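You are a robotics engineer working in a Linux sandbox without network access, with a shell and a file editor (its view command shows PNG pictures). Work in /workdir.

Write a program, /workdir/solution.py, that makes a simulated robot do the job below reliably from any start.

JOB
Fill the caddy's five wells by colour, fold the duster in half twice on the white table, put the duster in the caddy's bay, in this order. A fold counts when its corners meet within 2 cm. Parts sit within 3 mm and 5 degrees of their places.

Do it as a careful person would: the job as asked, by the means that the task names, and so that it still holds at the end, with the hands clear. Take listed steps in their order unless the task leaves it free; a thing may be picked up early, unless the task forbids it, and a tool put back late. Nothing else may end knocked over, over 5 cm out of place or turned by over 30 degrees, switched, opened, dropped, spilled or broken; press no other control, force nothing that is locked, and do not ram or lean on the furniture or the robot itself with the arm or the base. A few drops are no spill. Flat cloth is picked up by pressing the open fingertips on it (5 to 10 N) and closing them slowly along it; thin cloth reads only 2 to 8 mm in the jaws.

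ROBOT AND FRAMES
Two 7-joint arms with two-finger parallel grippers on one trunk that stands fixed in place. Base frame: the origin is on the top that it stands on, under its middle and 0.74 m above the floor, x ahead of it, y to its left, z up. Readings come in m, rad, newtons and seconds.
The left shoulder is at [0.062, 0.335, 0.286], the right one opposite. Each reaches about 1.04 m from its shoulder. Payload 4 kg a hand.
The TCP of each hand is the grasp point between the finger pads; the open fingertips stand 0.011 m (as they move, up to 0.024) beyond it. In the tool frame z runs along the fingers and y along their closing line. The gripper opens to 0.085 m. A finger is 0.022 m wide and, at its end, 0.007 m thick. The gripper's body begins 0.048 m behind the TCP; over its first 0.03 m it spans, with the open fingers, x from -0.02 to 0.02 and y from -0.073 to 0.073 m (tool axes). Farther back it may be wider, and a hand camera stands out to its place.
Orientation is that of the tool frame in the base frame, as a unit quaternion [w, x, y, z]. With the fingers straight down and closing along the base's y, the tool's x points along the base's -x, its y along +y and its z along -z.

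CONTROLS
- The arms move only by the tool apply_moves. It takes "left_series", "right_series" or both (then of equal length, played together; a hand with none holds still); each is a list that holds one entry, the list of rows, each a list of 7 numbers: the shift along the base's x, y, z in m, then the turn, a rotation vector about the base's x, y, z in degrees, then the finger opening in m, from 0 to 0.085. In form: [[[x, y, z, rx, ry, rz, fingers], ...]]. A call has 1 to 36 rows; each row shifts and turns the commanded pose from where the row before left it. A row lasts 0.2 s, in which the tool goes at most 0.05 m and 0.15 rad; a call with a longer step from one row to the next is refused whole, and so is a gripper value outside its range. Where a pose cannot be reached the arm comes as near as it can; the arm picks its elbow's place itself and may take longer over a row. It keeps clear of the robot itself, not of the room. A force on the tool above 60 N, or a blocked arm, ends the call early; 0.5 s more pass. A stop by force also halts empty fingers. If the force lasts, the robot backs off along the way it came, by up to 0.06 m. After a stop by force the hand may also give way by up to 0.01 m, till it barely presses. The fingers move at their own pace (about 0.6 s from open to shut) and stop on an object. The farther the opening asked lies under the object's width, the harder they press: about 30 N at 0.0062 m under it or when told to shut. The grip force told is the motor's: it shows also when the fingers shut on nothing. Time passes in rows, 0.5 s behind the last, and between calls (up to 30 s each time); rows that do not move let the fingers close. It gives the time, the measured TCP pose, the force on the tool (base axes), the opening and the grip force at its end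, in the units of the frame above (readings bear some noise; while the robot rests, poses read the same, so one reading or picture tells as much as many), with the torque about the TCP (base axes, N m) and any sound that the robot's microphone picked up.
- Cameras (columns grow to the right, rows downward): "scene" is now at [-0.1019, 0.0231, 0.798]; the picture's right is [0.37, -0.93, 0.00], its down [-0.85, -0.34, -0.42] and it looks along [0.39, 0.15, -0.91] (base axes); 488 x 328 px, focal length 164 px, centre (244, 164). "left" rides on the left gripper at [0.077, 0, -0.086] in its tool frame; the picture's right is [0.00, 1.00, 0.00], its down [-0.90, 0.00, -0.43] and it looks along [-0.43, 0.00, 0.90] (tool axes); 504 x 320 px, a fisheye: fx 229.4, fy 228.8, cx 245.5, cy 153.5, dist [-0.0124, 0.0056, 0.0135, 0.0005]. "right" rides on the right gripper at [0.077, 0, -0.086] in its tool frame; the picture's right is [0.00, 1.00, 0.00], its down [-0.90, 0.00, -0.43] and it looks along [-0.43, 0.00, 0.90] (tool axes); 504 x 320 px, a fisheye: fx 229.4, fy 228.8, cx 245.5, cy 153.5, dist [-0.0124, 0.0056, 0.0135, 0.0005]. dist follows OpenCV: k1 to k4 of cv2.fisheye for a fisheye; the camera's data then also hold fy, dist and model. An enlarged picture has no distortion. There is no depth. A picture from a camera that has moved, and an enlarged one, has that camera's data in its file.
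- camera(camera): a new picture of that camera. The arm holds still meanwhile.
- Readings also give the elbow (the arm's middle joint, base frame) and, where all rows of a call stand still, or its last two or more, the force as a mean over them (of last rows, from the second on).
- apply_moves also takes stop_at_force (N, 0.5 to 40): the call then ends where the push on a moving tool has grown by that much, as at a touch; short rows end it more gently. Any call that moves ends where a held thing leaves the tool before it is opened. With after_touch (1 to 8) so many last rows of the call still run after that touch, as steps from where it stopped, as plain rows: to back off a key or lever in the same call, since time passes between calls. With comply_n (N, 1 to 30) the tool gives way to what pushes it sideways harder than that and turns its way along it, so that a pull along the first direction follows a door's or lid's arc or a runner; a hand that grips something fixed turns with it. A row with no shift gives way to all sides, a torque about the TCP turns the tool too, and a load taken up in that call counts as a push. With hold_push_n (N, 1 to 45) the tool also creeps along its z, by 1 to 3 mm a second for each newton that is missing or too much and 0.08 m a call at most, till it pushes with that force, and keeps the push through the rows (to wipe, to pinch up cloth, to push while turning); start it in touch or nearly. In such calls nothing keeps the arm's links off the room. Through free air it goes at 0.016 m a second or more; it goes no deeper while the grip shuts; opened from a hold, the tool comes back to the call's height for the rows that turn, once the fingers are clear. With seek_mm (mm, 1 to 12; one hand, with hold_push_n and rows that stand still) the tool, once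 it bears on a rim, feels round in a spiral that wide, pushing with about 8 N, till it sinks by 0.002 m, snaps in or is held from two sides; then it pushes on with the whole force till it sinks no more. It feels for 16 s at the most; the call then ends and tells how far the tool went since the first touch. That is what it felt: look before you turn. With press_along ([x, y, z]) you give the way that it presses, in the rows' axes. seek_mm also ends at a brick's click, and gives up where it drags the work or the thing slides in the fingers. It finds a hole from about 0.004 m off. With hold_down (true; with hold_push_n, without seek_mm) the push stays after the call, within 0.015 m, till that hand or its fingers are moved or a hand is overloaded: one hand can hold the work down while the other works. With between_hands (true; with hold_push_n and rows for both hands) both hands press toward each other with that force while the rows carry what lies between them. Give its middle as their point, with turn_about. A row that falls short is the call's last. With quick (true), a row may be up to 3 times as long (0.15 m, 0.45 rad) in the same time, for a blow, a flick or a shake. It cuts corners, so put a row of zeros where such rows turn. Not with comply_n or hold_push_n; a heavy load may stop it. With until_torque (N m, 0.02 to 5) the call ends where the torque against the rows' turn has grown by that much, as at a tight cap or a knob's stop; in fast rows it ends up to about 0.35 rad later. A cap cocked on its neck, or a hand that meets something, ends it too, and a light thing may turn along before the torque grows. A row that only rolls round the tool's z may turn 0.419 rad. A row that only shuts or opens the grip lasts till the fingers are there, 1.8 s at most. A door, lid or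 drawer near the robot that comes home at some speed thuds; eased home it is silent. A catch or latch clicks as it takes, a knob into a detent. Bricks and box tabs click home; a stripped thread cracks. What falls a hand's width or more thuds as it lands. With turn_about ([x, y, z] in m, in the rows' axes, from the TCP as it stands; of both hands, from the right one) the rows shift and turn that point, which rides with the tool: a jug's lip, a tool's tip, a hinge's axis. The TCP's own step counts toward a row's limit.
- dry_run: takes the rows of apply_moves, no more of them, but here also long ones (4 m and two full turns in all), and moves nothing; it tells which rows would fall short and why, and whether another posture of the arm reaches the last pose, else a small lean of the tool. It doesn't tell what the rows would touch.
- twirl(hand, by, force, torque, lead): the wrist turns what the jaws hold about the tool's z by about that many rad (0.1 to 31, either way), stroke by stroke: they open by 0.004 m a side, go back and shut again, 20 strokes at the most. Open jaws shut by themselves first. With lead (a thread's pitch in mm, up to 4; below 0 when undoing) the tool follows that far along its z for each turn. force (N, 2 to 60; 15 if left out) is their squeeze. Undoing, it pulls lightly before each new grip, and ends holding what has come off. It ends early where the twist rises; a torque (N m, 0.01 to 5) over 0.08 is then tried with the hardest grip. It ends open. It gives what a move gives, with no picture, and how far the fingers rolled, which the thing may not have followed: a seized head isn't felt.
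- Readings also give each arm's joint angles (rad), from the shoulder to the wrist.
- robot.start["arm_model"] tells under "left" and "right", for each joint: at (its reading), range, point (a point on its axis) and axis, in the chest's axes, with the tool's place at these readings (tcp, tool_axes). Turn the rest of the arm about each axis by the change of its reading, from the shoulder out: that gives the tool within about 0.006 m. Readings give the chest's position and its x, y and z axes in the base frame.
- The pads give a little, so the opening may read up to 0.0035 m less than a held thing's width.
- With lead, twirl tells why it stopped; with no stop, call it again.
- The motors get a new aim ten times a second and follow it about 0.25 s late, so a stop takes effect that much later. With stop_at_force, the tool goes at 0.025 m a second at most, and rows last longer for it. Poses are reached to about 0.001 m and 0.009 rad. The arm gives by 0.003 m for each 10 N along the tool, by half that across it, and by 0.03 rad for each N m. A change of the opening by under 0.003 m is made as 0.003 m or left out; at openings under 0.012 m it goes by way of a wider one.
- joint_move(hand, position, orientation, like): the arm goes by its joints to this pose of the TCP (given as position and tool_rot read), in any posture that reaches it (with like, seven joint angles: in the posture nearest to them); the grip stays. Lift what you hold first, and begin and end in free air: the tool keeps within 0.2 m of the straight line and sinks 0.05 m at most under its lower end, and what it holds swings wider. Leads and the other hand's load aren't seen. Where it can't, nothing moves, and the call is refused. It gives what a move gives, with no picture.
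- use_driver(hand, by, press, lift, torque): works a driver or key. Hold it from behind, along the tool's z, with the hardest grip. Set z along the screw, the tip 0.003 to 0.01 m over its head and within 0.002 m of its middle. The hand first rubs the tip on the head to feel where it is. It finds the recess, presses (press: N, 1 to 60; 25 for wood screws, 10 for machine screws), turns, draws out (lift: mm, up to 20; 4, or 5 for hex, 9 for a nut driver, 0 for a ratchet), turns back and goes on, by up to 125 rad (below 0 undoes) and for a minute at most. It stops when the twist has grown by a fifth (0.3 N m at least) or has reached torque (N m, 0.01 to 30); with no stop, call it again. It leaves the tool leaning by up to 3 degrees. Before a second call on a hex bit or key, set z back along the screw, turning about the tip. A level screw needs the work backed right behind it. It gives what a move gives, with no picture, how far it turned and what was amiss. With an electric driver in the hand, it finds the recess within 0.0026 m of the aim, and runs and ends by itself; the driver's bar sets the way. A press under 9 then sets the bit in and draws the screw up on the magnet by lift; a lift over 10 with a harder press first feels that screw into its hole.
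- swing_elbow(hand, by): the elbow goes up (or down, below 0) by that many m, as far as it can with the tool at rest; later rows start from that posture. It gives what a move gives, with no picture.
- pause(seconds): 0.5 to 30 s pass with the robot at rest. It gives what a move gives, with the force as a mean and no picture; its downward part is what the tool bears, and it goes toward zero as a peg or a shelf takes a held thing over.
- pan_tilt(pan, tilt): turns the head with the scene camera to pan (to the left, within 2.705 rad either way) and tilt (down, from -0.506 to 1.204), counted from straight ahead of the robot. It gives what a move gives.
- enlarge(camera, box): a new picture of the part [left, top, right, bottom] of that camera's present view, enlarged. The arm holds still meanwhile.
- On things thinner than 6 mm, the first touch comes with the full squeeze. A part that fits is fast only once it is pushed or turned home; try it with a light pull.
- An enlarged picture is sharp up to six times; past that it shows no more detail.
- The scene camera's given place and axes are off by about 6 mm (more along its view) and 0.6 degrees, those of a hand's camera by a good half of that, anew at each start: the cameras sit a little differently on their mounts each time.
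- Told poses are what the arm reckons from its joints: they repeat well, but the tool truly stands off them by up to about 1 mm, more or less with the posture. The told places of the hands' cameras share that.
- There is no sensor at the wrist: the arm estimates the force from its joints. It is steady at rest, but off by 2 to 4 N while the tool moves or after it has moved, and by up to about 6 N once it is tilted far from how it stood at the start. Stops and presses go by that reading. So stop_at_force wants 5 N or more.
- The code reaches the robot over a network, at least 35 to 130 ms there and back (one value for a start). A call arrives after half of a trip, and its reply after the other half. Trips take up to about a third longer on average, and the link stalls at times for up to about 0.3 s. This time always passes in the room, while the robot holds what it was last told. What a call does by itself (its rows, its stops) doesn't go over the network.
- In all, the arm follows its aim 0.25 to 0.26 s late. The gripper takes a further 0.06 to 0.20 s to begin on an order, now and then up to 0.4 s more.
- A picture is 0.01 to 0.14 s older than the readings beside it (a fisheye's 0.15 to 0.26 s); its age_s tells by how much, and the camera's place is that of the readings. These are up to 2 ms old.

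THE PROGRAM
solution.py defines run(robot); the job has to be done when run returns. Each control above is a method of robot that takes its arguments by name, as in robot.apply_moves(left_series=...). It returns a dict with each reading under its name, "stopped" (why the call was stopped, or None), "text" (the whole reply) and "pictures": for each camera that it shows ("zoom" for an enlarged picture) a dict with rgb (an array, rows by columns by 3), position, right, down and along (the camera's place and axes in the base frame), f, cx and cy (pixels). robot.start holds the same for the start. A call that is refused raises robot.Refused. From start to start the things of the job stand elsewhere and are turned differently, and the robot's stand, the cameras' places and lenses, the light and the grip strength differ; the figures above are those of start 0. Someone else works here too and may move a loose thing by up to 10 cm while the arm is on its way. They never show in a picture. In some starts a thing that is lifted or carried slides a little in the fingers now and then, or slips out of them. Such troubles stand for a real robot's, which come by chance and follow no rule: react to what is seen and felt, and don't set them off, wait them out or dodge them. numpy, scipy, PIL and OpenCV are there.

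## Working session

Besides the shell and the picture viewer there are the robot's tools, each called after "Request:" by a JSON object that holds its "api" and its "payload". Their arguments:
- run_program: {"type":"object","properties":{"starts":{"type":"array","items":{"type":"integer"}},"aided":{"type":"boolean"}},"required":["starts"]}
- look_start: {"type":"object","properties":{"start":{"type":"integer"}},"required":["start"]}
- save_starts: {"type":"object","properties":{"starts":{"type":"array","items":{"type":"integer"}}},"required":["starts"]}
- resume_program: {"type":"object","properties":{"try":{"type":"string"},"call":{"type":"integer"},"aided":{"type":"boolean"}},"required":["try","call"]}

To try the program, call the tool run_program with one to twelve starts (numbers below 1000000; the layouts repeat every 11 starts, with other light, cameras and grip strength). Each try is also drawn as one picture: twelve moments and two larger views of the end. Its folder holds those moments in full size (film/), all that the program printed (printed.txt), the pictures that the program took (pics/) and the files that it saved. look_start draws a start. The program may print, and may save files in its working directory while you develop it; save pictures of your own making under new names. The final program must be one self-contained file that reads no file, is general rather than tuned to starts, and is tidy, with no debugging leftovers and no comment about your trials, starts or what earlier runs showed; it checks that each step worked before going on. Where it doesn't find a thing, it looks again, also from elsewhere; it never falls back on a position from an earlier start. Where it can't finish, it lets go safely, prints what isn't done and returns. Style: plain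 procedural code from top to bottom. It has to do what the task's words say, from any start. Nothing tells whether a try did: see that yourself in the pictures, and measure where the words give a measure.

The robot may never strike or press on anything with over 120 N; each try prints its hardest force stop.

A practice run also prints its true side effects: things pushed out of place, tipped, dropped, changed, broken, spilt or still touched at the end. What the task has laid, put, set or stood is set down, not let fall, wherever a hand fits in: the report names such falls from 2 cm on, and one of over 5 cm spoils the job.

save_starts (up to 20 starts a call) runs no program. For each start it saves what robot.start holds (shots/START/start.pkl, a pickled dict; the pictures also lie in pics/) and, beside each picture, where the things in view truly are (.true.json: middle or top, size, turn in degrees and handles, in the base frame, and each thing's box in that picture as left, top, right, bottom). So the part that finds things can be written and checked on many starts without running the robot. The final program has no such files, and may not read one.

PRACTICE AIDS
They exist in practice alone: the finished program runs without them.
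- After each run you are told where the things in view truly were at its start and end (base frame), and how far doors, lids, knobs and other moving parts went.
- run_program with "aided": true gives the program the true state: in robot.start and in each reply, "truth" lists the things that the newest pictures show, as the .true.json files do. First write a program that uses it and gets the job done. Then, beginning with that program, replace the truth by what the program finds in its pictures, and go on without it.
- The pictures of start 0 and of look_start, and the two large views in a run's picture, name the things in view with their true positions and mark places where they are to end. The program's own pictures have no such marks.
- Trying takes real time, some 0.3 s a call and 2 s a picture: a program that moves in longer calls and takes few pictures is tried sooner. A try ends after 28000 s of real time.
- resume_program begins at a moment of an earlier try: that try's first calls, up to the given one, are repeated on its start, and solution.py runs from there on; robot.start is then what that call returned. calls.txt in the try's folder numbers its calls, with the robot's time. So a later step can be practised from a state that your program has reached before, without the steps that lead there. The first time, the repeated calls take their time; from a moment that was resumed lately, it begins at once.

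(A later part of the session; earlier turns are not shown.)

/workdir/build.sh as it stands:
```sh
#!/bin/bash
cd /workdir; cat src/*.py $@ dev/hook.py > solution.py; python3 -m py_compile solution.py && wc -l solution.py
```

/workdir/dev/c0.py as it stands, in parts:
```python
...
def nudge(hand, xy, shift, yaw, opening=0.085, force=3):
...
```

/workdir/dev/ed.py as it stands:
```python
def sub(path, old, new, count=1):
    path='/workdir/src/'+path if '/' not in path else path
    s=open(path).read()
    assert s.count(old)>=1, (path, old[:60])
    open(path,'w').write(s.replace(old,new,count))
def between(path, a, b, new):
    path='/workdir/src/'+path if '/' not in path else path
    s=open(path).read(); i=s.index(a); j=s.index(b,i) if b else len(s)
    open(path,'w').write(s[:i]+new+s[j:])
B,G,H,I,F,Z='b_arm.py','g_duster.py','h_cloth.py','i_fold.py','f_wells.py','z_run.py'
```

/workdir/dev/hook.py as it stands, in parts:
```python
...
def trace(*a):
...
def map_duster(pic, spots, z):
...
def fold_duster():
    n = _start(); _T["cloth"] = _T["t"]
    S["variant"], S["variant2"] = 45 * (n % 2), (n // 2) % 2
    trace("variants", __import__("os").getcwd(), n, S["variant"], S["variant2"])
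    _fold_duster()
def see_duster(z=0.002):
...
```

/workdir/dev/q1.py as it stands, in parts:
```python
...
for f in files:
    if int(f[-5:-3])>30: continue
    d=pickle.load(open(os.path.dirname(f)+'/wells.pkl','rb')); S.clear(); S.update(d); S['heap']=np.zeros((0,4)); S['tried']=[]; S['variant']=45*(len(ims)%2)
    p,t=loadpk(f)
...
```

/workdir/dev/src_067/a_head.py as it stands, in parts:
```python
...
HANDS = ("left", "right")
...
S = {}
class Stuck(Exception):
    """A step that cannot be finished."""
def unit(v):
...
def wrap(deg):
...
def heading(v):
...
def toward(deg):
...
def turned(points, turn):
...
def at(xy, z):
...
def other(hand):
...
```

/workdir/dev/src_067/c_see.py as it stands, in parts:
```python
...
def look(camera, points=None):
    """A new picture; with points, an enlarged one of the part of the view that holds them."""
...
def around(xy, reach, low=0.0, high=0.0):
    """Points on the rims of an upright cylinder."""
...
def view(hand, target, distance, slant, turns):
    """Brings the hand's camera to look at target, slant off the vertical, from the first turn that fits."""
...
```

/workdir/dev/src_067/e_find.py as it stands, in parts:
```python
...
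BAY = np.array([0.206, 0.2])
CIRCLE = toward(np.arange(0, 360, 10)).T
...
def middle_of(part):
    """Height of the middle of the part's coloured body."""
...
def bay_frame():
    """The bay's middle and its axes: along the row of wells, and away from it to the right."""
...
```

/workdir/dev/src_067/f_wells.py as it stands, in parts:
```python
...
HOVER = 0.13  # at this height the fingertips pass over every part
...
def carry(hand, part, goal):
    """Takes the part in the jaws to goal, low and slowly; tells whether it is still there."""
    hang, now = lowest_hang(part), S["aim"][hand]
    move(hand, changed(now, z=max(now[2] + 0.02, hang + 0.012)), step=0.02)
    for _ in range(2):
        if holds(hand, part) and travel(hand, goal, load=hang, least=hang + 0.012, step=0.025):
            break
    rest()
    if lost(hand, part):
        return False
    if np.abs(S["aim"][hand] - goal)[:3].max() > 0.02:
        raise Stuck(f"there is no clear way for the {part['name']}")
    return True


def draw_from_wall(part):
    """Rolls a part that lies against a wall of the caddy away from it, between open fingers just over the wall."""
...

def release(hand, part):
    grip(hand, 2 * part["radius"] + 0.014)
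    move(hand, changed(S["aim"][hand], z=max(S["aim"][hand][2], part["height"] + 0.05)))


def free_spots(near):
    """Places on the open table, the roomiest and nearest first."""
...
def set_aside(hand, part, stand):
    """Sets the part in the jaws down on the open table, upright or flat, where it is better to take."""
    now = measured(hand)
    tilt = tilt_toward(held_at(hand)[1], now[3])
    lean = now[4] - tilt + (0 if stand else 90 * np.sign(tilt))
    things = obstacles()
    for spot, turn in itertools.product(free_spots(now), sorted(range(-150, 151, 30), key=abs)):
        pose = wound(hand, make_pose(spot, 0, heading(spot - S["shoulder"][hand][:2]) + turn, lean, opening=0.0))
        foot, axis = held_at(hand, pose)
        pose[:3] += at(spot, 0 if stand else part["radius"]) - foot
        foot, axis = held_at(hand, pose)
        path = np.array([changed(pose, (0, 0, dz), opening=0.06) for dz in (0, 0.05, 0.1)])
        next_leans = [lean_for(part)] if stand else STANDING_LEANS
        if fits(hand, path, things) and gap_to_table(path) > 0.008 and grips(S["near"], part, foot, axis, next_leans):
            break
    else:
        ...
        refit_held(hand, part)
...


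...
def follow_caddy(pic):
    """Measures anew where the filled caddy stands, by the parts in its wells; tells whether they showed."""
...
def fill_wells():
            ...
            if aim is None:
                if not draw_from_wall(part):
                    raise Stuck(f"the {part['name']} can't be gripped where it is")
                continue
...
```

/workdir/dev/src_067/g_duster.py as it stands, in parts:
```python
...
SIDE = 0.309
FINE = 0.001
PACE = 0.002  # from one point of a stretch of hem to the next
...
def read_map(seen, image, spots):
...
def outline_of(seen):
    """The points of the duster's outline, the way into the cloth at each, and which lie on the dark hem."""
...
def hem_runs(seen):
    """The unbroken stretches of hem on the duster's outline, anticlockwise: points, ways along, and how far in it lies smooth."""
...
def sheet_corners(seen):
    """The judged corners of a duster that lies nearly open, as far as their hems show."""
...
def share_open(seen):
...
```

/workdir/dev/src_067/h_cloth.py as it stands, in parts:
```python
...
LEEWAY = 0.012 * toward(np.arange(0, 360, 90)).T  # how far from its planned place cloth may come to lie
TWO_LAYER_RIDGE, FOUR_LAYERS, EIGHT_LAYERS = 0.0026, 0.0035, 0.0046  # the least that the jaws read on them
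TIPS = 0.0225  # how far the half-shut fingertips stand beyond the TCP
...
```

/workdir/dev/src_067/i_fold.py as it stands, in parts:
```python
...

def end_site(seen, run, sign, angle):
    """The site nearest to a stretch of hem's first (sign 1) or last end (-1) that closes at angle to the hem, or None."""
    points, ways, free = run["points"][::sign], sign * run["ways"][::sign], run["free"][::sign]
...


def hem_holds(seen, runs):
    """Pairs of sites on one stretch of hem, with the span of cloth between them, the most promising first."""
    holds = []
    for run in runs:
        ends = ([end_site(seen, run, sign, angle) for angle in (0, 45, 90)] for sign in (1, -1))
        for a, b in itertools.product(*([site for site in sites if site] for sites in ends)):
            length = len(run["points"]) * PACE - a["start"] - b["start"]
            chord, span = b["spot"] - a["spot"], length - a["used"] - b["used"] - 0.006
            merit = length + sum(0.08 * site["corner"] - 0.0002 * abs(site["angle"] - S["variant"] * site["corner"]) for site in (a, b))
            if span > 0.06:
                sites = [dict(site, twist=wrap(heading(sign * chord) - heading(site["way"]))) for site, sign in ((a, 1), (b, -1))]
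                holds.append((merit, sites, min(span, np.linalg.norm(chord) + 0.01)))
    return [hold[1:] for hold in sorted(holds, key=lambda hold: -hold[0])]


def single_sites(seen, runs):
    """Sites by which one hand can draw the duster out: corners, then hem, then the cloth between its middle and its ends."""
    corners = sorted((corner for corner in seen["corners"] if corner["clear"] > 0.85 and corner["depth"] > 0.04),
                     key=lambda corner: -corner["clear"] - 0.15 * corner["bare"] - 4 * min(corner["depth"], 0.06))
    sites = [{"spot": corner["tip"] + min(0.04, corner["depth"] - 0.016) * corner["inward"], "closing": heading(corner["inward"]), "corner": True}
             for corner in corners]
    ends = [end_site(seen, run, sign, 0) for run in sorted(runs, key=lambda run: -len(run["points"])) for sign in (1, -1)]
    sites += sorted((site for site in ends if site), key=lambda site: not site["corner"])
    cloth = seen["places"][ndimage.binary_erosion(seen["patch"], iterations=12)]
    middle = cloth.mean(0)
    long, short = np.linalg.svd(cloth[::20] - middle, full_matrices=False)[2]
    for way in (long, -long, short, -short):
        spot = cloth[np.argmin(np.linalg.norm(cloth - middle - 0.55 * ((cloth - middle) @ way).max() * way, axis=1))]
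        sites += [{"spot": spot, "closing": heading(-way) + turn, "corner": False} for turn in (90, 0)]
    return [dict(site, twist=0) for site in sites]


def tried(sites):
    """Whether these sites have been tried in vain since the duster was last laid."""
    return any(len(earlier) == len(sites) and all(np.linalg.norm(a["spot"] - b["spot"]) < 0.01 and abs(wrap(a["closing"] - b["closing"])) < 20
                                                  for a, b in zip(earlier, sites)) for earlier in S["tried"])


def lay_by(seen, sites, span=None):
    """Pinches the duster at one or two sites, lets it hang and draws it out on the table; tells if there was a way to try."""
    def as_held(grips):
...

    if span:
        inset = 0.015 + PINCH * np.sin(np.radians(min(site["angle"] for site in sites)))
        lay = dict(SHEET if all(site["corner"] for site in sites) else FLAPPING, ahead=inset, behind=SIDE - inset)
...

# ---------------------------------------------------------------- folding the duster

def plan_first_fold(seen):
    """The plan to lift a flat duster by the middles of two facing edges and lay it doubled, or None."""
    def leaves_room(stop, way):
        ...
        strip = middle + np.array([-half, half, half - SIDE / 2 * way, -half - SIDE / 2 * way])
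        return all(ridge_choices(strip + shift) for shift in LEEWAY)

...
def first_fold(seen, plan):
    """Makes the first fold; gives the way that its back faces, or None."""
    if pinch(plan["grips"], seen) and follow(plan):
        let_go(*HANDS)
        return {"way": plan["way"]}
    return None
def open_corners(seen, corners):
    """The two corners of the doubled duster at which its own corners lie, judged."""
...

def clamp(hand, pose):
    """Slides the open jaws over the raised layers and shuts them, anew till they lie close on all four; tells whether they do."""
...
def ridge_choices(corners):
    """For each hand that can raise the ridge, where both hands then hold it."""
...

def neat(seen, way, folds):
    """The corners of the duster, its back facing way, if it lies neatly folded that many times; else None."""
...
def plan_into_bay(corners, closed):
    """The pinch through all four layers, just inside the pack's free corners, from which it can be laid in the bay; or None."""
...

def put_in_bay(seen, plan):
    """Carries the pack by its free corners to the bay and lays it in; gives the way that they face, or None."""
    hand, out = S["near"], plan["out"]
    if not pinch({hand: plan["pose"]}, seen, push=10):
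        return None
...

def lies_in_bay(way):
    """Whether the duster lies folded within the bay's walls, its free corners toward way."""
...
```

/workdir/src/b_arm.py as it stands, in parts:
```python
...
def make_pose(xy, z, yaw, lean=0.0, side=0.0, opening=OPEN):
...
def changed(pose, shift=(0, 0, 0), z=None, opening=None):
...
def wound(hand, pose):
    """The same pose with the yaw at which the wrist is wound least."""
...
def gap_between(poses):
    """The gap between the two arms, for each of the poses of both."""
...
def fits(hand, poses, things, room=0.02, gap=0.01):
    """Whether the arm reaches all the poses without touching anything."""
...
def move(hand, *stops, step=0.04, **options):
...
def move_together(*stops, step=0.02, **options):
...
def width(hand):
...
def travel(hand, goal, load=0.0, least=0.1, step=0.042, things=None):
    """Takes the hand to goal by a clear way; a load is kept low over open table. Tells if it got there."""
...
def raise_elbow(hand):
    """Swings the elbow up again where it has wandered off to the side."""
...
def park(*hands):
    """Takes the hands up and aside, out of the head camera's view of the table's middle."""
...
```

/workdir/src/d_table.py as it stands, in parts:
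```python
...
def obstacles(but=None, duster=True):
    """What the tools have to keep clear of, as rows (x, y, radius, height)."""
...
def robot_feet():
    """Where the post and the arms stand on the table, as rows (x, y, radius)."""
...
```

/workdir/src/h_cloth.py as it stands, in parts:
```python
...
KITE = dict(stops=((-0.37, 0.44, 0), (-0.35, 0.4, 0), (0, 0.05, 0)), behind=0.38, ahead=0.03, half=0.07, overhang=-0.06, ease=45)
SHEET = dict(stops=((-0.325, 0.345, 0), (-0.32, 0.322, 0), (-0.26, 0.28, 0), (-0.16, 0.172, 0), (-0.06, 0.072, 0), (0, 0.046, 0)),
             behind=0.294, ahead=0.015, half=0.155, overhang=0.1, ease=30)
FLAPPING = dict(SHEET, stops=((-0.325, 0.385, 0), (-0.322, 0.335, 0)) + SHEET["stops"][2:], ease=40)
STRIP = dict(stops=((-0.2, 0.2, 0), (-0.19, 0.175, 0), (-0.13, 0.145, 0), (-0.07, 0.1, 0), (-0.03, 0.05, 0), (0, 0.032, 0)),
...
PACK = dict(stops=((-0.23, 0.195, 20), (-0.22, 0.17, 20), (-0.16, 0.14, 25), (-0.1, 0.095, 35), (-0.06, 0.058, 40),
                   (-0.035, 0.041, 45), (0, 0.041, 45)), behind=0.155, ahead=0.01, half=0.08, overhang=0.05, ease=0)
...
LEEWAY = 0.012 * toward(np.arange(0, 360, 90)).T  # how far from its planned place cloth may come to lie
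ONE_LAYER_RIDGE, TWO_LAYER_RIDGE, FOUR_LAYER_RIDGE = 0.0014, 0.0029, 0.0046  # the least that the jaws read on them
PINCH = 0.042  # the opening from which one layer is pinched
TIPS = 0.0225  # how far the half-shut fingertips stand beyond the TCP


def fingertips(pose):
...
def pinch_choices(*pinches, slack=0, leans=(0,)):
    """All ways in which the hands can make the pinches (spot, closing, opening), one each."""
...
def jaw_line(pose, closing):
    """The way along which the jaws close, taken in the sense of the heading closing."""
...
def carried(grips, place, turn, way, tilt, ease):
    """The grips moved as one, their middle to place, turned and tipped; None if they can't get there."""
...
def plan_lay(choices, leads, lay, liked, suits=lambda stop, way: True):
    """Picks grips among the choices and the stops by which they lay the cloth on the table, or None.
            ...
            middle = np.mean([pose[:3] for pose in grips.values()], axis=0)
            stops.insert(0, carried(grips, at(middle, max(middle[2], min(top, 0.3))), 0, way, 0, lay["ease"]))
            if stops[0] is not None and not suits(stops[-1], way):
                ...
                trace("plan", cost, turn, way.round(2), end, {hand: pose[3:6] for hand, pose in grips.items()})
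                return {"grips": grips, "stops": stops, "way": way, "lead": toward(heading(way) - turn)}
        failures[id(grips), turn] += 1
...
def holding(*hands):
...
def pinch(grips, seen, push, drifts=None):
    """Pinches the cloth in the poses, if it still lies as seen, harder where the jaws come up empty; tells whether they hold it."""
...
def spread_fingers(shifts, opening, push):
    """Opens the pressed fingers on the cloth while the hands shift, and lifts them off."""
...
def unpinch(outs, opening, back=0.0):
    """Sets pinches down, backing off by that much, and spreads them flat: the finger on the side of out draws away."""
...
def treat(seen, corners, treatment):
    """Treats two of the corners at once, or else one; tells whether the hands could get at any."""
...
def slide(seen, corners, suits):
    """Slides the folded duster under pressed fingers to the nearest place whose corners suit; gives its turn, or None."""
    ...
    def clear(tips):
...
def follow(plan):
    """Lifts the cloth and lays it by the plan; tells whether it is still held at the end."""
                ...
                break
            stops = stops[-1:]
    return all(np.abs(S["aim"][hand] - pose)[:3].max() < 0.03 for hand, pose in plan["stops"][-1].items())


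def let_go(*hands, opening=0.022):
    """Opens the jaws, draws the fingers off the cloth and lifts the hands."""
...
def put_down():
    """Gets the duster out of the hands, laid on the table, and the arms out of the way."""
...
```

```bash
cd /workdir; cat > /tmp/e2.py <<'E'
exec(open('/workdir/dev/ed.py').read())
sub(I,'''PINCH = 0.042  # the opening from which one layer is pinched


def end_site''','''
def end_site''')
between(I,'def hem_holds(seen, runs):','def tried(sites):','''def hem_holds(seen, runs):
    """Pairs of sites on one stretch of hem, with the span of cloth between them, the most promising first."""
    holds = []
    for run in runs:
        ends = ([end_site(seen, run, sign, angle) for angle in (0, 20, 45)] for sign in (1, -1))
        for a, b in itertools.product(*([site for site in sites if site] for sites in ends)):
            length, chord = len(run["points"]) * PACE - a["start"] - b["start"], b["spot"] - a["spot"]
            span = min(length - a["used"] - b["used"] - 0.006, np.linalg.norm(chord) + 0.01)
            merit = length + sum(0.08 * site["corner"] - 0.0003 * abs(site["angle"] - S["variant"] * site["corner"]) for site in (a, b))
            if span > (0.115 if a["corner"] or b["corner"] else 0.15):
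                sites = [dict(site, twist=wrap(heading(sign * chord) - heading(site["way"]))) for site, sign in ((a, 1), (b, -1))]
                holds.append((merit, sites, span))
    return [hold[1:] for hold in sorted(holds, key=lambda hold: -hold[0])]


def rim_holds(seen, corners):
    """Pairs of sites at one of the corners and far from it on the duster's rim, with the span of cloth between them."""
    inner = (ndimage.distance_transform_edt(seen["patch"]) * FINE > 0.012) * 1.0
    holds = []
    for (rank, corner), length in itertools.product(enumerate(corners), (0.24, 0.21)):
        first, offs = corner["tip"] + 0.022 * corner["inward"], np.arange(-60, 61, 2)
        rays = first + np.linspace(0.03, length, 24)[:, None, None] * toward(heading(corner["inward"]) + offs).T
        offs = offs[read_map(seen, inner, rays).min(0) > 0.5]
        for off, order in ((offs[0], 1), (offs[-1], -1)) if len(offs) else ():
            closing = heading(corner["inward"]) + off
            sites = [{"spot": first + PINCH / 2 * toward(closing), "closing": closing, "corner": True, "twist": 0},
                     {"spot": first + (length - PINCH / 2) * toward(closing), "closing": closing + 180, "corner": False, "twist": 0}]
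            holds.append((length - 0.002 * off * order - 0.1 * rank, sites[::order], length - 2 * PINCH - 0.006))
    return [hold[1:] for hold in sorted(holds, key=lambda hold: -hold[0])]


def clear_corners(seen):
    """The corners that show well enough to be pinched, the best first."""
    return sorted((corner for corner in seen["corners"] if corner["clear"] > 0.85 and corner["depth"] > 0.04),
                  key=lambda corner: -corner["clear"] - 0.15 * corner["bare"] - 4 * min(corner["depth"], 0.06))


def ends_of(seen):
    """The two ends of the duster as it lies, where its corners tend to be, the more pointed one first."""
    cloth, outline = seen["places"][seen["patch"]], outline_of(seen)[0][::4]
    apart = np.linalg.norm(outline[:, None] - outline, axis=2)
    tips = outline[list(np.unravel_index(np.argmax(apart), apart.shape))]
    near = [cloth[np.linalg.norm(cloth - tip, axis=1) < 0.07] for tip in tips]
    return [{"tip": tips[k], "inward": unit(near[k].mean(0) - tips[k]), "depth": 0.056, "bare": 1.0}
            for k in np.argsort([len(points) for points in near])]


def near_any(corner, spots):
    return any(np.linalg.norm(corner["tip"] - spot) < 0.08 for spot in spots)


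def single_sites(seen, runs):
    """Sites by which one hand can draw the duster out: corners and ends, then hem, then the cloth round its middle."""
    corners = sorted(clear_corners(seen) + ends_of(seen), key=lambda corner: corner["bare"] < 0.6 or near_any(corner, S["laid by"]))
    sites = [{"spot": corner["tip"] + min(0.04, corner["depth"] - 0.016) * corner["inward"], "closing": heading(corner["inward"]),
              "corner": True, "end": "clear" not in corner} for corner in corners]
    ends = [end_site(seen, run, sign, 0) for run in sorted(runs, key=lambda run: -len(run["points"])) for sign in (1, -1)]
    sites += sorted((site for site in ends if site), key=lambda site: not site["corner"])
    cloth = seen["places"][ndimage.binary_erosion(seen["patch"], iterations=12)]
    middle = cloth.mean(0)
    long, short = np.linalg.svd(cloth[::20] - middle, full_matrices=False)[2]
    for way in (long, -long, short, -short):
        spot = cloth[np.argmin(np.linalg.norm(cloth - middle - 0.7 * ((cloth - middle) @ way).max() * way, axis=1))]
        sites += [{"spot": spot, "closing": heading(-way) + turn, "corner": False} for turn in (90, 0)]
    return [dict(site, twist=0) for site in sites]


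''')
between(I,'''    if span:
        inset =''','''# ---------------------------------------------------------------- folding the duster''','''    if not span:
        lay, leads, liked = KITE, [heading(sites[0]["spot"] - seen["places"][seen["patch"]].mean(0))], kite_headings
    else:
        lay, leads, liked = FLAPPING, [heading(sites[1]["spot"] - sites[0]["spot"]) - 90], lambda grips: [0, 180]
        if all(site["corner"] for site in sites):
            inset = 0.015 + PINCH * np.sin(np.radians(min(site["angle"] for site in sites)))
            lay = dict(SHEET, ahead=inset, behind=SIDE - inset)
    for slack, leans in ((0, (0,)), (20, (0,)), (0, (-20, 0, 20)))[:4 - len(sites)]:
        choices = pinch_choices(*((site["spot"], site["closing"], PINCH) for site in sites), slack=slack, leans=leans)
        choices = [(grips, as_held(grips)) for grips in choices]
        choices = [(grips, held) for grips, held in choices if not span or gap_between(held).min() > 0.012]
        plan = plan_lay([held for _, held in choices], leads, lay, liked) if choices else None
        if plan:
            break
    else:
        return False
    grips = next(grips for grips, held in choices if held is plan["grips"])
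    inward = {hand: jaw_line(pose, site["closing"]) for (hand, pose), site in zip(grips.items(), sites)}
    trace("sites", [(site["spot"].round(3).tolist(), round(site["closing"]), site.get("angle", "e" if site.get("end") else "r" if span else None), site["corner"], round(site["twist"])) for site in sites], span, slack, leans)
    S["tried"].append(sites)
    if pinch(grips, seen, 10, {hand: PINCH / 2 * way for hand, way in inward.items()}):
        S["shares"] = S["shares"] + [share_open(seen)] if span else []
        S["uncurled"] = []
        if follow(plan):
            S["tried"].clear()
    at_corner = [hand for hand, site in zip(grips, sites) if site["corner"] and holding(hand) and S["aim"][hand][2] < 0.06]
    others = [hand for hand in grips if hand not in at_corner and S["aim"][hand][2] < 0.06]
    if others:
        move_together({hand: changed(S["aim"][hand], z=min(S["aim"][hand][2], 0.038)) for hand in others})
        let_go(*others, opening=0.03)
    if at_corner:
        unpinch({hand: -turned(inward[hand], S["aim"][hand][3] - grips[hand][3]) for hand in at_corner}, 0.07, 0.012)
        S["uncurled"] += [S["aim"][hand][:2] for hand in at_corner]
    return True


def spread(seen):
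    """Makes one move toward a flat duster: by two places on its rim while that opens it further, else by one."""
    runs, shares, ends = hem_runs(seen), S["shares"] + [share_open(seen)], ends_of(seen)
    patience = 5 if shares[-1] > 0.85 else 3
    holds = []
    if len(shares) <= patience or max(shares[-patience:]) > max(shares[:-patience]) + 0.03:
        corners = [corner for corner in clear_corners(seen) if corner["bare"] > 0.6]
        if np.linalg.norm(ends[0]["tip"] - ends[1]["tip"]) > 0.35:
            corners += [end for end in ends if not near_any(end, [corner["tip"] for corner in corners])]
        corners.sort(key=lambda corner: not near_any(corner, S["laid by"]))
        holds = hem_holds(seen, runs)[:9] + (rim_holds(seen, corners)[:8] if shares[-1] > 0.3 else [])
    holds += [([site], None) for site in single_sites(seen, runs)]
    if not any(lay_by(seen, *hold) for hold in holds if not tried(hold[0])):
        if not S["tried"]:
            raise Stuck("the duster can't be pinched where it lies")
        S["tried"].clear()


''')
sub(I,'all(ridge_choices(strip + shift)','all(crease_choices(strip + shift)')
sub(I,'if pinch(plan["grips"], seen) and follow(plan):\n        let_go(*HANDS)\n','if pinch(plan["grips"], seen, 7) and follow(plan):\n        let_go(*HANDS)\n        S["uncurled"] = []\n')
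between(I,'def clamp(hand, pose):','def neat(','''def crease_choices(corners):
    """All ways in which the hands can pinch the doubled duster at the middles of its folded and its open edge."""
    back, front = (corners[0] + corners[1]) / 2, (corners[2] + corners[3]) / 2
    out, along = unit(back - front), heading(corners[1] - corners[0] + corners[2] - corners[3])
    return pinch_choices((back - 0.0095 * out, along, 0.05), (front + 0.017 * out, along, 0.05), leans=(8,))


def plan_second_fold(corners):
    choices = crease_choices(corners)
    return plan_lay(choices, heading(corners[1] - corners[0]) + np.array([0, 180]), PACK, lambda grips: [90, -90]) if choices else None


def second_fold(seen, corners, plan, push):
    """Pinches both layers at the middles of the doubled duster's long edges and lays it fourfold.

    Gives the way that its back faces and which of the back's corners is the closed one, or None.
    """
    if not (pinch(plan["grips"], seen, push) and min(width(hand) for hand in HANDS) > TWO_LAYER_RIDGE):
        if all(S["aim"][hand][2] < 0.045 for hand in HANDS):
            spread_fingers({hand: np.zeros(2) for hand in HANDS}, 0.07, 9)
        return None
    if not follow(plan):
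        return None
    let_go(*HANDS)
    middle = np.mean([S["aim"][hand][:2] for hand in HANDS], axis=0)
    away = carried(plan["grips"], at(middle - 0.06 * plan["way"], 0.2), plan["turn"], plan["way"], 10, 0)
    move_together(away or plan["stops"][1], step=0.04)
    return {"way": plan["way"], "closed": int(turned(corners[1] - corners[0], plan["turn"]) @ plan["way"] < 0)}


''')
sub(H,'"way": way, "lead": toward(heading(way) - turn)}','"way": way, "turn": turn}')
sub(H,'''            stops.insert(0, carried(grips, at(middle, max(middle[2], min(top, 0.3))), 0, way, 0, lay["ease"]))''',
'''            lift = top if np.linalg.norm(middle[:2] - bay_frame()[0]) < 0.15 else min(top, 0.3)
            stops.insert(0, carried(grips, at(middle, max(middle[2], lift)), 0, way, 0, lay["ease"]))''')
sub(H,'''FLAPPING = dict(SHEET, stops=((-0.325, 0.385, 0), (-0.322, 0.335, 0)) + SHEET["stops"][2:], ease=40)''',
'''FLAPPING = dict(SHEET, stops=((-0.325, 0.385, 0), (-0.322, 0.335, 0)) + SHEET["stops"][2:], ahead=0.04, ease=40)''')
sub(H,'''            stops = stops[-1:]
    return all(''','''            stops = stops[-1:]
    S["laid by"] = [pose[:2] for pose in plan["stops"][-1].values()]
    return all(''')
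sub(I,'def put_in_bay(seen, plan):','def put_in_bay(seen, plan, push):')
sub(I,'seen, push=10):','seen, push):')
sub(I,'EIGHT_LAYERS','FOUR_LAYER_RIDGE')
between(I,'def lies_in_bay(way):',None,'''def see_in_bay():
    """Maps the duster in the bay with the near hand's camera."""
    hand = S["near"]
    if not any(view(hand, at(bay_frame()[0], 0), distance, 10, (0, 30, -30, 60, -60)) for distance in (0.33, 0.42)):
        raise Stuck("the duster can't be checked in the bay")
    follow_caddy(look(hand))
    middle = bay_frame()[0]
    return map_duster(look(hand, around(middle, 0.17)), around(middle, 0.14)[:, :2], 0.012)


def lies_in_bay(seen, way):
    """Whether the duster lies folded within the bay's walls, its free corners toward way."""
    middle, axes = bay_frame()
    inside = np.all(np.abs((seen["places"][seen["patch"]] - middle) @ axes.T) < BAY / 2 + 0.005, axis=1)
    trace("in bay", inside.mean(), (seen["places"][seen["patch"]].mean(0) - middle) @ axes.T)
    return seen["patch"].any() and neat(seen, way, 2) is not None and inside.mean() > 0.98


def flattened(seen, own, folds):
    """Irons or uncurls those of the duster's own corners that need it; tells whether there were any."""
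    rough = [corner for corner in own if corner["lies"] == "rough"]
    if folds == 0 and (len(own) < 4 or any(corner["lies"] == "hidden" for corner in own)):
        return False
    if folds == 0 and S["ironings"] < 2 and treat(seen, rough, iron):
        S["ironings"] += 1
        return True
    return treat(seen, [corner for corner in (rough if folds else own) if not near_any(corner, S["uncurled"])], uncurl)


def fold_duster():
    S.update({"heap": np.zeros((0, 4)), "tried": [], "shares": [], "laid by": [], "uncurled": [], "ironings": 0})
    folds, laid, push = 0, None, 15
    for _ in range(120):
        put_down()
        seen = see_duster(0.002 + 0.003 * folds)
        corners = neat(seen, laid["way"], folds) if folds else None
        folds = 0 if corners is None else folds
        own = sheet_corners(seen) if folds == 0 else open_corners(seen, corners) if folds == 1 else []
        trace("round", folds, share_open(seen), [corner["lies"] for corner in own])
        if flattened(seen, own, folds):
            continue
        if folds == 0:
            plan = plan_first_fold(seen) if [corner["lies"] for corner in own] == ["flat"] * 4 else None
            if plan is None:
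                spread(seen)
                S["ironings"] = 0
                continue
        else:
            planner = plan_second_fold if folds == 1 else lambda tips: plan_into_bay(tips, laid["closed"])
            plan = planner(corners)
            if plan is None:
                turn = slide(seen, corners, planner)
                if turn is None:
                    raise Stuck("the arms have no room to go on with the folded duster")
                laid["way"] = turned(laid["way"], turn)
                continue
        trace("fold", folds + 1)
        done = first_fold(seen, plan) if folds == 0 else second_fold(seen, corners, plan, push) if folds == 1 else put_in_bay(seen, plan, push)
        push = 15 if done else min(push + 4, 27)
        if done:
            folds, laid, S["shares"] = folds + 1, done, []
        if folds == 3:
            seen = see_in_bay()
            if lies_in_bay(seen, laid["way"]):
                put_down()
                return
            folds = 0
            if seen["patch"].any():
                spread(seen)
    raise Stuck("the duster is not folded and in the bay")
''')
sub('/workdir/dev/hook.py','S["variant"], S["variant2"] = 45 * (n % 2), (n // 2) % 2','S["variant"], S["variant2"] = 20 * (n % 2), (n // 2) % 2')
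# ---- bottles
sub(F,'''        if holds(hand, part) and travel(hand, goal, load=hang, least=hang + 0.012, step=0.025):
            break
''','''        if not holds(hand, part) or travel(hand, goal, load=hang, least=hang + 0.012, step=0.025):
            break
        raise_elbow(hand)
''')
sub(F,'''    for spot, turn in itertools.product(free_spots(now), sorted(range(-150, 151, 30), key=abs)):
''','''    options = itertools.product(free_spots(now), sorted(range(-150, 151, 30), key=abs))
    for spot, turn in sorted(options, key=lambda option: abs(lean * np.sin(np.radians(option[1]))) > 35):
''')
sub(F,'def release(hand, part):','''def nudge(part):
    """Pushes a part that can't be gripped toward open table with shut fingers; tells whether there was a way."""
    foot, axis = S["loose"][part["colour"]]
    middle, things = (foot + axis * middle_of(part))[:2], obstacles(but=part["colour"], duster=False)
    near = np.vstack([things[:, :3], robot_feet(), [[S["edge"], middle[1], 0.05]]])

    def room(way):
        return (np.linalg.norm(middle + 0.09 * way - near[:, :2], axis=1) - near[:, 2]).min()

    for way, hand, lean in itertools.product(sorted(CIRCLE, key=lambda way: -room(way))[:24], HANDS, (0, 20, 35)):
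        behind = middle - way * (part["radius"] + 0.016 + abs(axis[:2] @ way) * part["height"] / 2)
        for yaw in heading(way) + np.array([180, 90, -90, 0]):
            pose = wound(hand, make_pose(behind - 0.024 * np.sin(np.radians(-lean)) * toward(yaw), 0.03, yaw, lean, opening=0.0))
            path = np.array([changed(pose, z=HOVER), pose, changed(pose, 0.05 * way), changed(pose, 0.1 * way)])
            if fits(hand, path, things, gap=0.002):
                park(other(hand))
                if travel(hand, path[0], least=HOVER):
                    trace("nudge", hand, path[1], way)
                    if move(hand, changed(pose, z=0.06)) and move(hand, pose, stop_at_force=8):
                        move(hand, path[3], step=0.004, stop_at_force=10)
                    move(hand, changed(S["aim"][hand], z=HOVER))
                    return True
    return False


def release(hand, part):''')
sub(F,'''                if not draw_from_wall(part):
''','''                if not (draw_from_wall(part) or nudge(part)):
''')
E
python3 /tmp/e2.py; ./build.sh; cat dev/tv.py; sed -n '/^def study_fallen/,/^def /p;/^def ground/,/^def /p;/^def bay_frame/,/^def /p' src/e_find.py
```

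```text
2507 solution.py
exec(open('/workdir/dev/lib.py').read())
S['edge']=0.6
def draw(seen,t,cs,label,size=380):
    p=seen['pic']; mid=seen['places'][seen['patch']].mean(0)
    places=square(mid,0.22,0.44/size)
    im=np.dstack([from_above(p,p['balanced'][...,k],places,0.002) for k in range(3)]); im=(np.clip(im,0,1)*255).astype(np.uint8).copy()
    px=lambda q: tuple(int(round(v)) for v in ((np.asarray(q)[:2]-places[0,0])/(0.44/size))[::-1])
    for k,q in enumerate(t.get('own_corners',[])): cv2.circle(im,px(q),6,(0,140,0),1); cv2.putText(im,str(k),(px(q)[0]+6,px(q)[1]+12),0,0.4,(0,120,0),1)
    for c in cs or []:
        cv2.line(im,px(c['tip']),px(c['tip']+c['inward']*c['depth']),(0,0,255),1); cv2.putText(im,'%d'%(c['clear']*100),px(c['tip']-0.012*c['inward']),0,0.4,(0,0,255),1)
    cv2.putText(im,label,(3,14),0,0.45,(0,0,0),1)
    return im
if __name__=='__main__':
    ims=[]; d=sys.argv[2]
    for k in range(int(sys.argv[3]),int(sys.argv[4])+1):
        p,t=loadpk('/workdir/runs/%s/s%02d.pk'%(d,k))
        spots=MAP[duster_patch(p,MAP,0.002)]
        if len(spots)<50: continue
        seen=map_duster(p,spots,0.002); cs=[c for c in find_corners(seen) if c['clear']>0.6]
        ims.append(draw(seen,t,cs,'%d %.2f'%(k,t.get('lies_open',0))))
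    save('m',grid(ims,int(sys.argv[1])))
def bay_frame():
    """The bay's middle and its axes: along the row of wells, and away from it to the right."""
    first, last = S["wells"]["purple"], S["wells"]["blue"]
    along = unit(last - first)
    axes = np.array([along, [along[1], -along[0]]])
    return first + [0.088, 0.138] @ axes, axes


def bay_walls():
def ground(xy):
    """Height of what a part stands on at xy: the table or the floor of the caddy's bay."""
    middle, axes = bay_frame()
    return WELL_FLOOR if np.all(np.abs(axes @ (xy[:2] - middle)) < BAY / 2) else 0.0


def fit_lying(pics, part, middle):
def study_fallen(part):
    """Measures from two sides how a part lies that is not upright; tells whether that went well."""
    colour = part["colour"]
    foot, axis = S["loose"][colour]
    middle = foot + axis * middle_of(part)
    hand, pics, sights = S["near"], [], []
    for turns in ((-50, -80, -20, -110), (50, 80, 20, 110), (0, 130, -130)):
        if len(pics) < 2 and any(view(hand, middle, distance, 30, turns) for distance in (0.2, 0.3)):
            score, foot, axis = find_part(look(hand), part, middle, 0.15)
            if score > 0.25:
                middle = foot + axis * middle_of(part)
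                pics.append(look(hand, around(middle, 0.06, 0, 0.06)))
                sights.append((pics[-1]["pose"][0], unit(middle - pics[-1]["pose"][0])))
    if len(pics) < 2:
        return False
    planes = [np.eye(3) - np.outer(way, way) for _, way in sights]
    crossing = np.linalg.solve(sum(planes), sum(plane @ eye for plane, (eye, _) in zip(planes, sights)))

    def match(u):
        return np.mean([overlap(pic, part, *placed(part, u[:3], u[3], u[4])) for pic in pics])

    flat, score = fit_lying(pics, part, at(middle, ground(middle) + part["radius"]))
    matches = [([*flat, 90], score + 0.03)]
    if score < 0.88:
        for tilt in (5, 35, 65, 90):
            turn = max(range(0, 360, 20), key=lambda a: match([*crossing, a, tilt]))
            for start in ([*crossing, turn, tilt], [*crossing, turn + 180, 180 - max(tilt, 70)]):
                matches.append(climb(match, start, [0.005, 0.005, 0.005, 8, 8]))
    u, score = max(matches, key=lambda fit: fit[1])
    trace("fallen", colour, matches[0], u, score)
    S["loose"][colour] = placed(part, u[:3], u[3], u[4])
    return score > 0.55


def calibrate_on_parts():
```

```bash
cd /workdir; sed -i "s/behind - 0.024 \* np.sin(np.radians(-lean))/behind + 0.024 * np.sin(np.radians(lean))/" src/f_wells.py; ./build.sh; sed -i "s/S\['variant'\]=45\*(len(ims)%2)/S['variant']=20*(len(ims)%2); S.update({'shares':[],'laid by':[],'uncurled':[]})/; s/if int(f\[-5:-3\])>30: continue/if int(f[-5:-3])>int(sys.argv[3]): continue/" dev/q1.py; time python3 dev/q1.py 1 067_ 30
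```

```text
2507 solution.py
9/s17 2.2 None ([([0.261, -0.057], 350, 'r', False, 0), ([0.456, -0.09], 170, 'r', True, 0)], 0.14999999999999997, 0, (0,)) (np.float64(-65.35608355565518), array([-0.97, -0.26]), array([ 0.14732742, -0.03287002]))
1/s11 0.3 None ([([0.326, -0.074], 115, None, True, 0)], None, 0, (0,)) (np.float64(-33.48804102160324), array([ 0., -1.]), array([ 0.318, -0.175]))
5/s10 0.4 None ([([0.198, 0.079], -78, 0, False, 18), ([0.282, -0.062], 155, 0, True, -34)], np.float64(0.146), 0, (0,)) (np.float64(59.1529863834497), array([ 0., -1.]), array([ 0.258, -0.127]))
5/s16 2.5 1 ([([0.281, -0.003], 89, 'r', False, 0), ([0.284, 0.195], -91, 'r', True, 0)], 0.14999999999999997, 20, (0,)) (np.float64(91.0), array([0., 1.]), array([0.258, 0.127]))
8/s08 0.4 None ([([0.507, -0.06], -145, None, True, 0)], None, 0, (0,)) (np.float64(-33.520914689197554), array([ 0., -1.]), array([ 0.402, -0.115]))
1/s15 0.3 None ([([0.402, -0.013], -129, 'e', True, 0)], None, 0, (0,)) (np.float64(33.326103037908325), array([0., 1.]), array([0.318, 0.175]))
9/s15 0.4 None ([([0.191, 0.069], 277, 'r', False, 0), ([0.212, -0.098], 97, 'r', True, 0)], 0.12, 20, (0,)) (np.float64(-7.0), array([-1., -0.]), array([ 1.67000000e-01, -1.55530143e-17]))
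11/s10 41.8 6 ([([0.313, 0.081], -113, 'r', True, 0), ([0.235, -0.102], 67, 'r', False, 0)], 0.14999999999999997, 0, (0,)) (np.float64(-67.0), array([0., 1.]), array([0.258, 0.127]))
6/s18 0.4 None ([([0.204, -0.131], 0, 0, False, 1), ([0.382, -0.126], -167, 0, True, -12)], np.float64(0.13599999999999998), 0, (0,)) (np.float64(-1.481145671898048), array([ 0., -1.]), array([ 0.258, -0.127]))
4/s06 4.5 1 ([([0.4, 0.033], 202, 45, True, 8), ([0.248, 0.074], -55, 45, False, -5)], np.float64(0.11504668119422595), 20, (0,)) (np.float64(-74.9791897678555), array([1., 0.]), array([0.421, 0.   ]))
6/s11 11.5 6 ([([0.144, 0.138], -75, 'r', True, 0), ([0.195, -0.054], 105, 'r', False, 0)], 0.14999999999999997, 20, (0,)) (np.float64(75.28030869167188), array([ 0., -1.]), array([ 0.258, -0.127]))
11/s07 1.3 None ([([0.382, -0.086], 110, 20, True, 9), ([0.345, 0.137], -97, 20, True, -4)], np.float64(0.181541376700819), 0, (0,)) (np.float64(80.65761446935403), array([0., 1.]), array([0.246     , 0.21513515]))
1/s16 0.3 None ([([0.353, -0.063], 238, 'r', False, 0), ([0.264, -0.206], 58, 'r', True, 0)], 0.12, 0, (0,)) (np.float64(32.0), array([-1., -0.]), array([ 1.79000000e-01, -1.55530143e-17]))
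3/s09 2.8 1 ([([0.293, -0.147], 91, 'r', False, 0), ([0.29, 0.051], -89, 'r', True, 0)], 0.14999999999999997, 20, (0,)) (np.float64(-91.0), array([ 0., -1.]), array([ 0.258, -0.127]))
11/s04 0.4 None ([([0.135, -0.107], -7, 0, True, 7), ([0.358, -0.108], 177, 0, True, 3)], np.float64(0.18), 0, (0,)) (np.float64(90.21315491431483), array([1., 0.]), array([0.3975, 0.    ]))
4/s13 0.3 None ([([0.365, 0.096], -111, 'r', True, 0), ([0.294, -0.089], 69, 'r', False, 0)], 0.14999999999999997, 0, (0,)) (np.float64(21.00000000000003), array([-1., -0.]), array([ 1.67000000e-01, -1.55530143e-17]))
5/s12 16.6 3 ([([0.146, 0.099], -92, 0, False, 3), ([0.149, -0.09], 90, 0, True, 1)], np.float64(0.14399999999999996), 20, (0,)) (np.float64(89.1489606037511), array([ 0., -1.]), array([ 0.246, -0.127]))
8/s04 0.5 None ([([0.427, -0.109], 91, 'r', False, 0), ([0.424, 0.089], -89, 'r', True, 0)], 0.14999999999999997, 0, (0,)) (np.float64(-1.0000000000000568), array([1., 0.]), array([0.517, 0.   ]))
8/s06 0.5 None ([([0.491, 0.06], 113, 'r', False, 0), ([0.414, 0.242], -67, 'r', True, 0)], 0.14999999999999997, 0, (0,)) (np.float64(-23.0), array([1., 0.]), array([0.517, 0.   ]))
10/s13 0.4 None ([([0.414, 0.265], -78, 'e', True, 0)], None, 0, (0,)) (np.float64(8.175172745721511), array([0., 1.]), array([0.402, 0.205]))
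real	1m44.993s
user	1m34.400s
sys	0m3.726s
```

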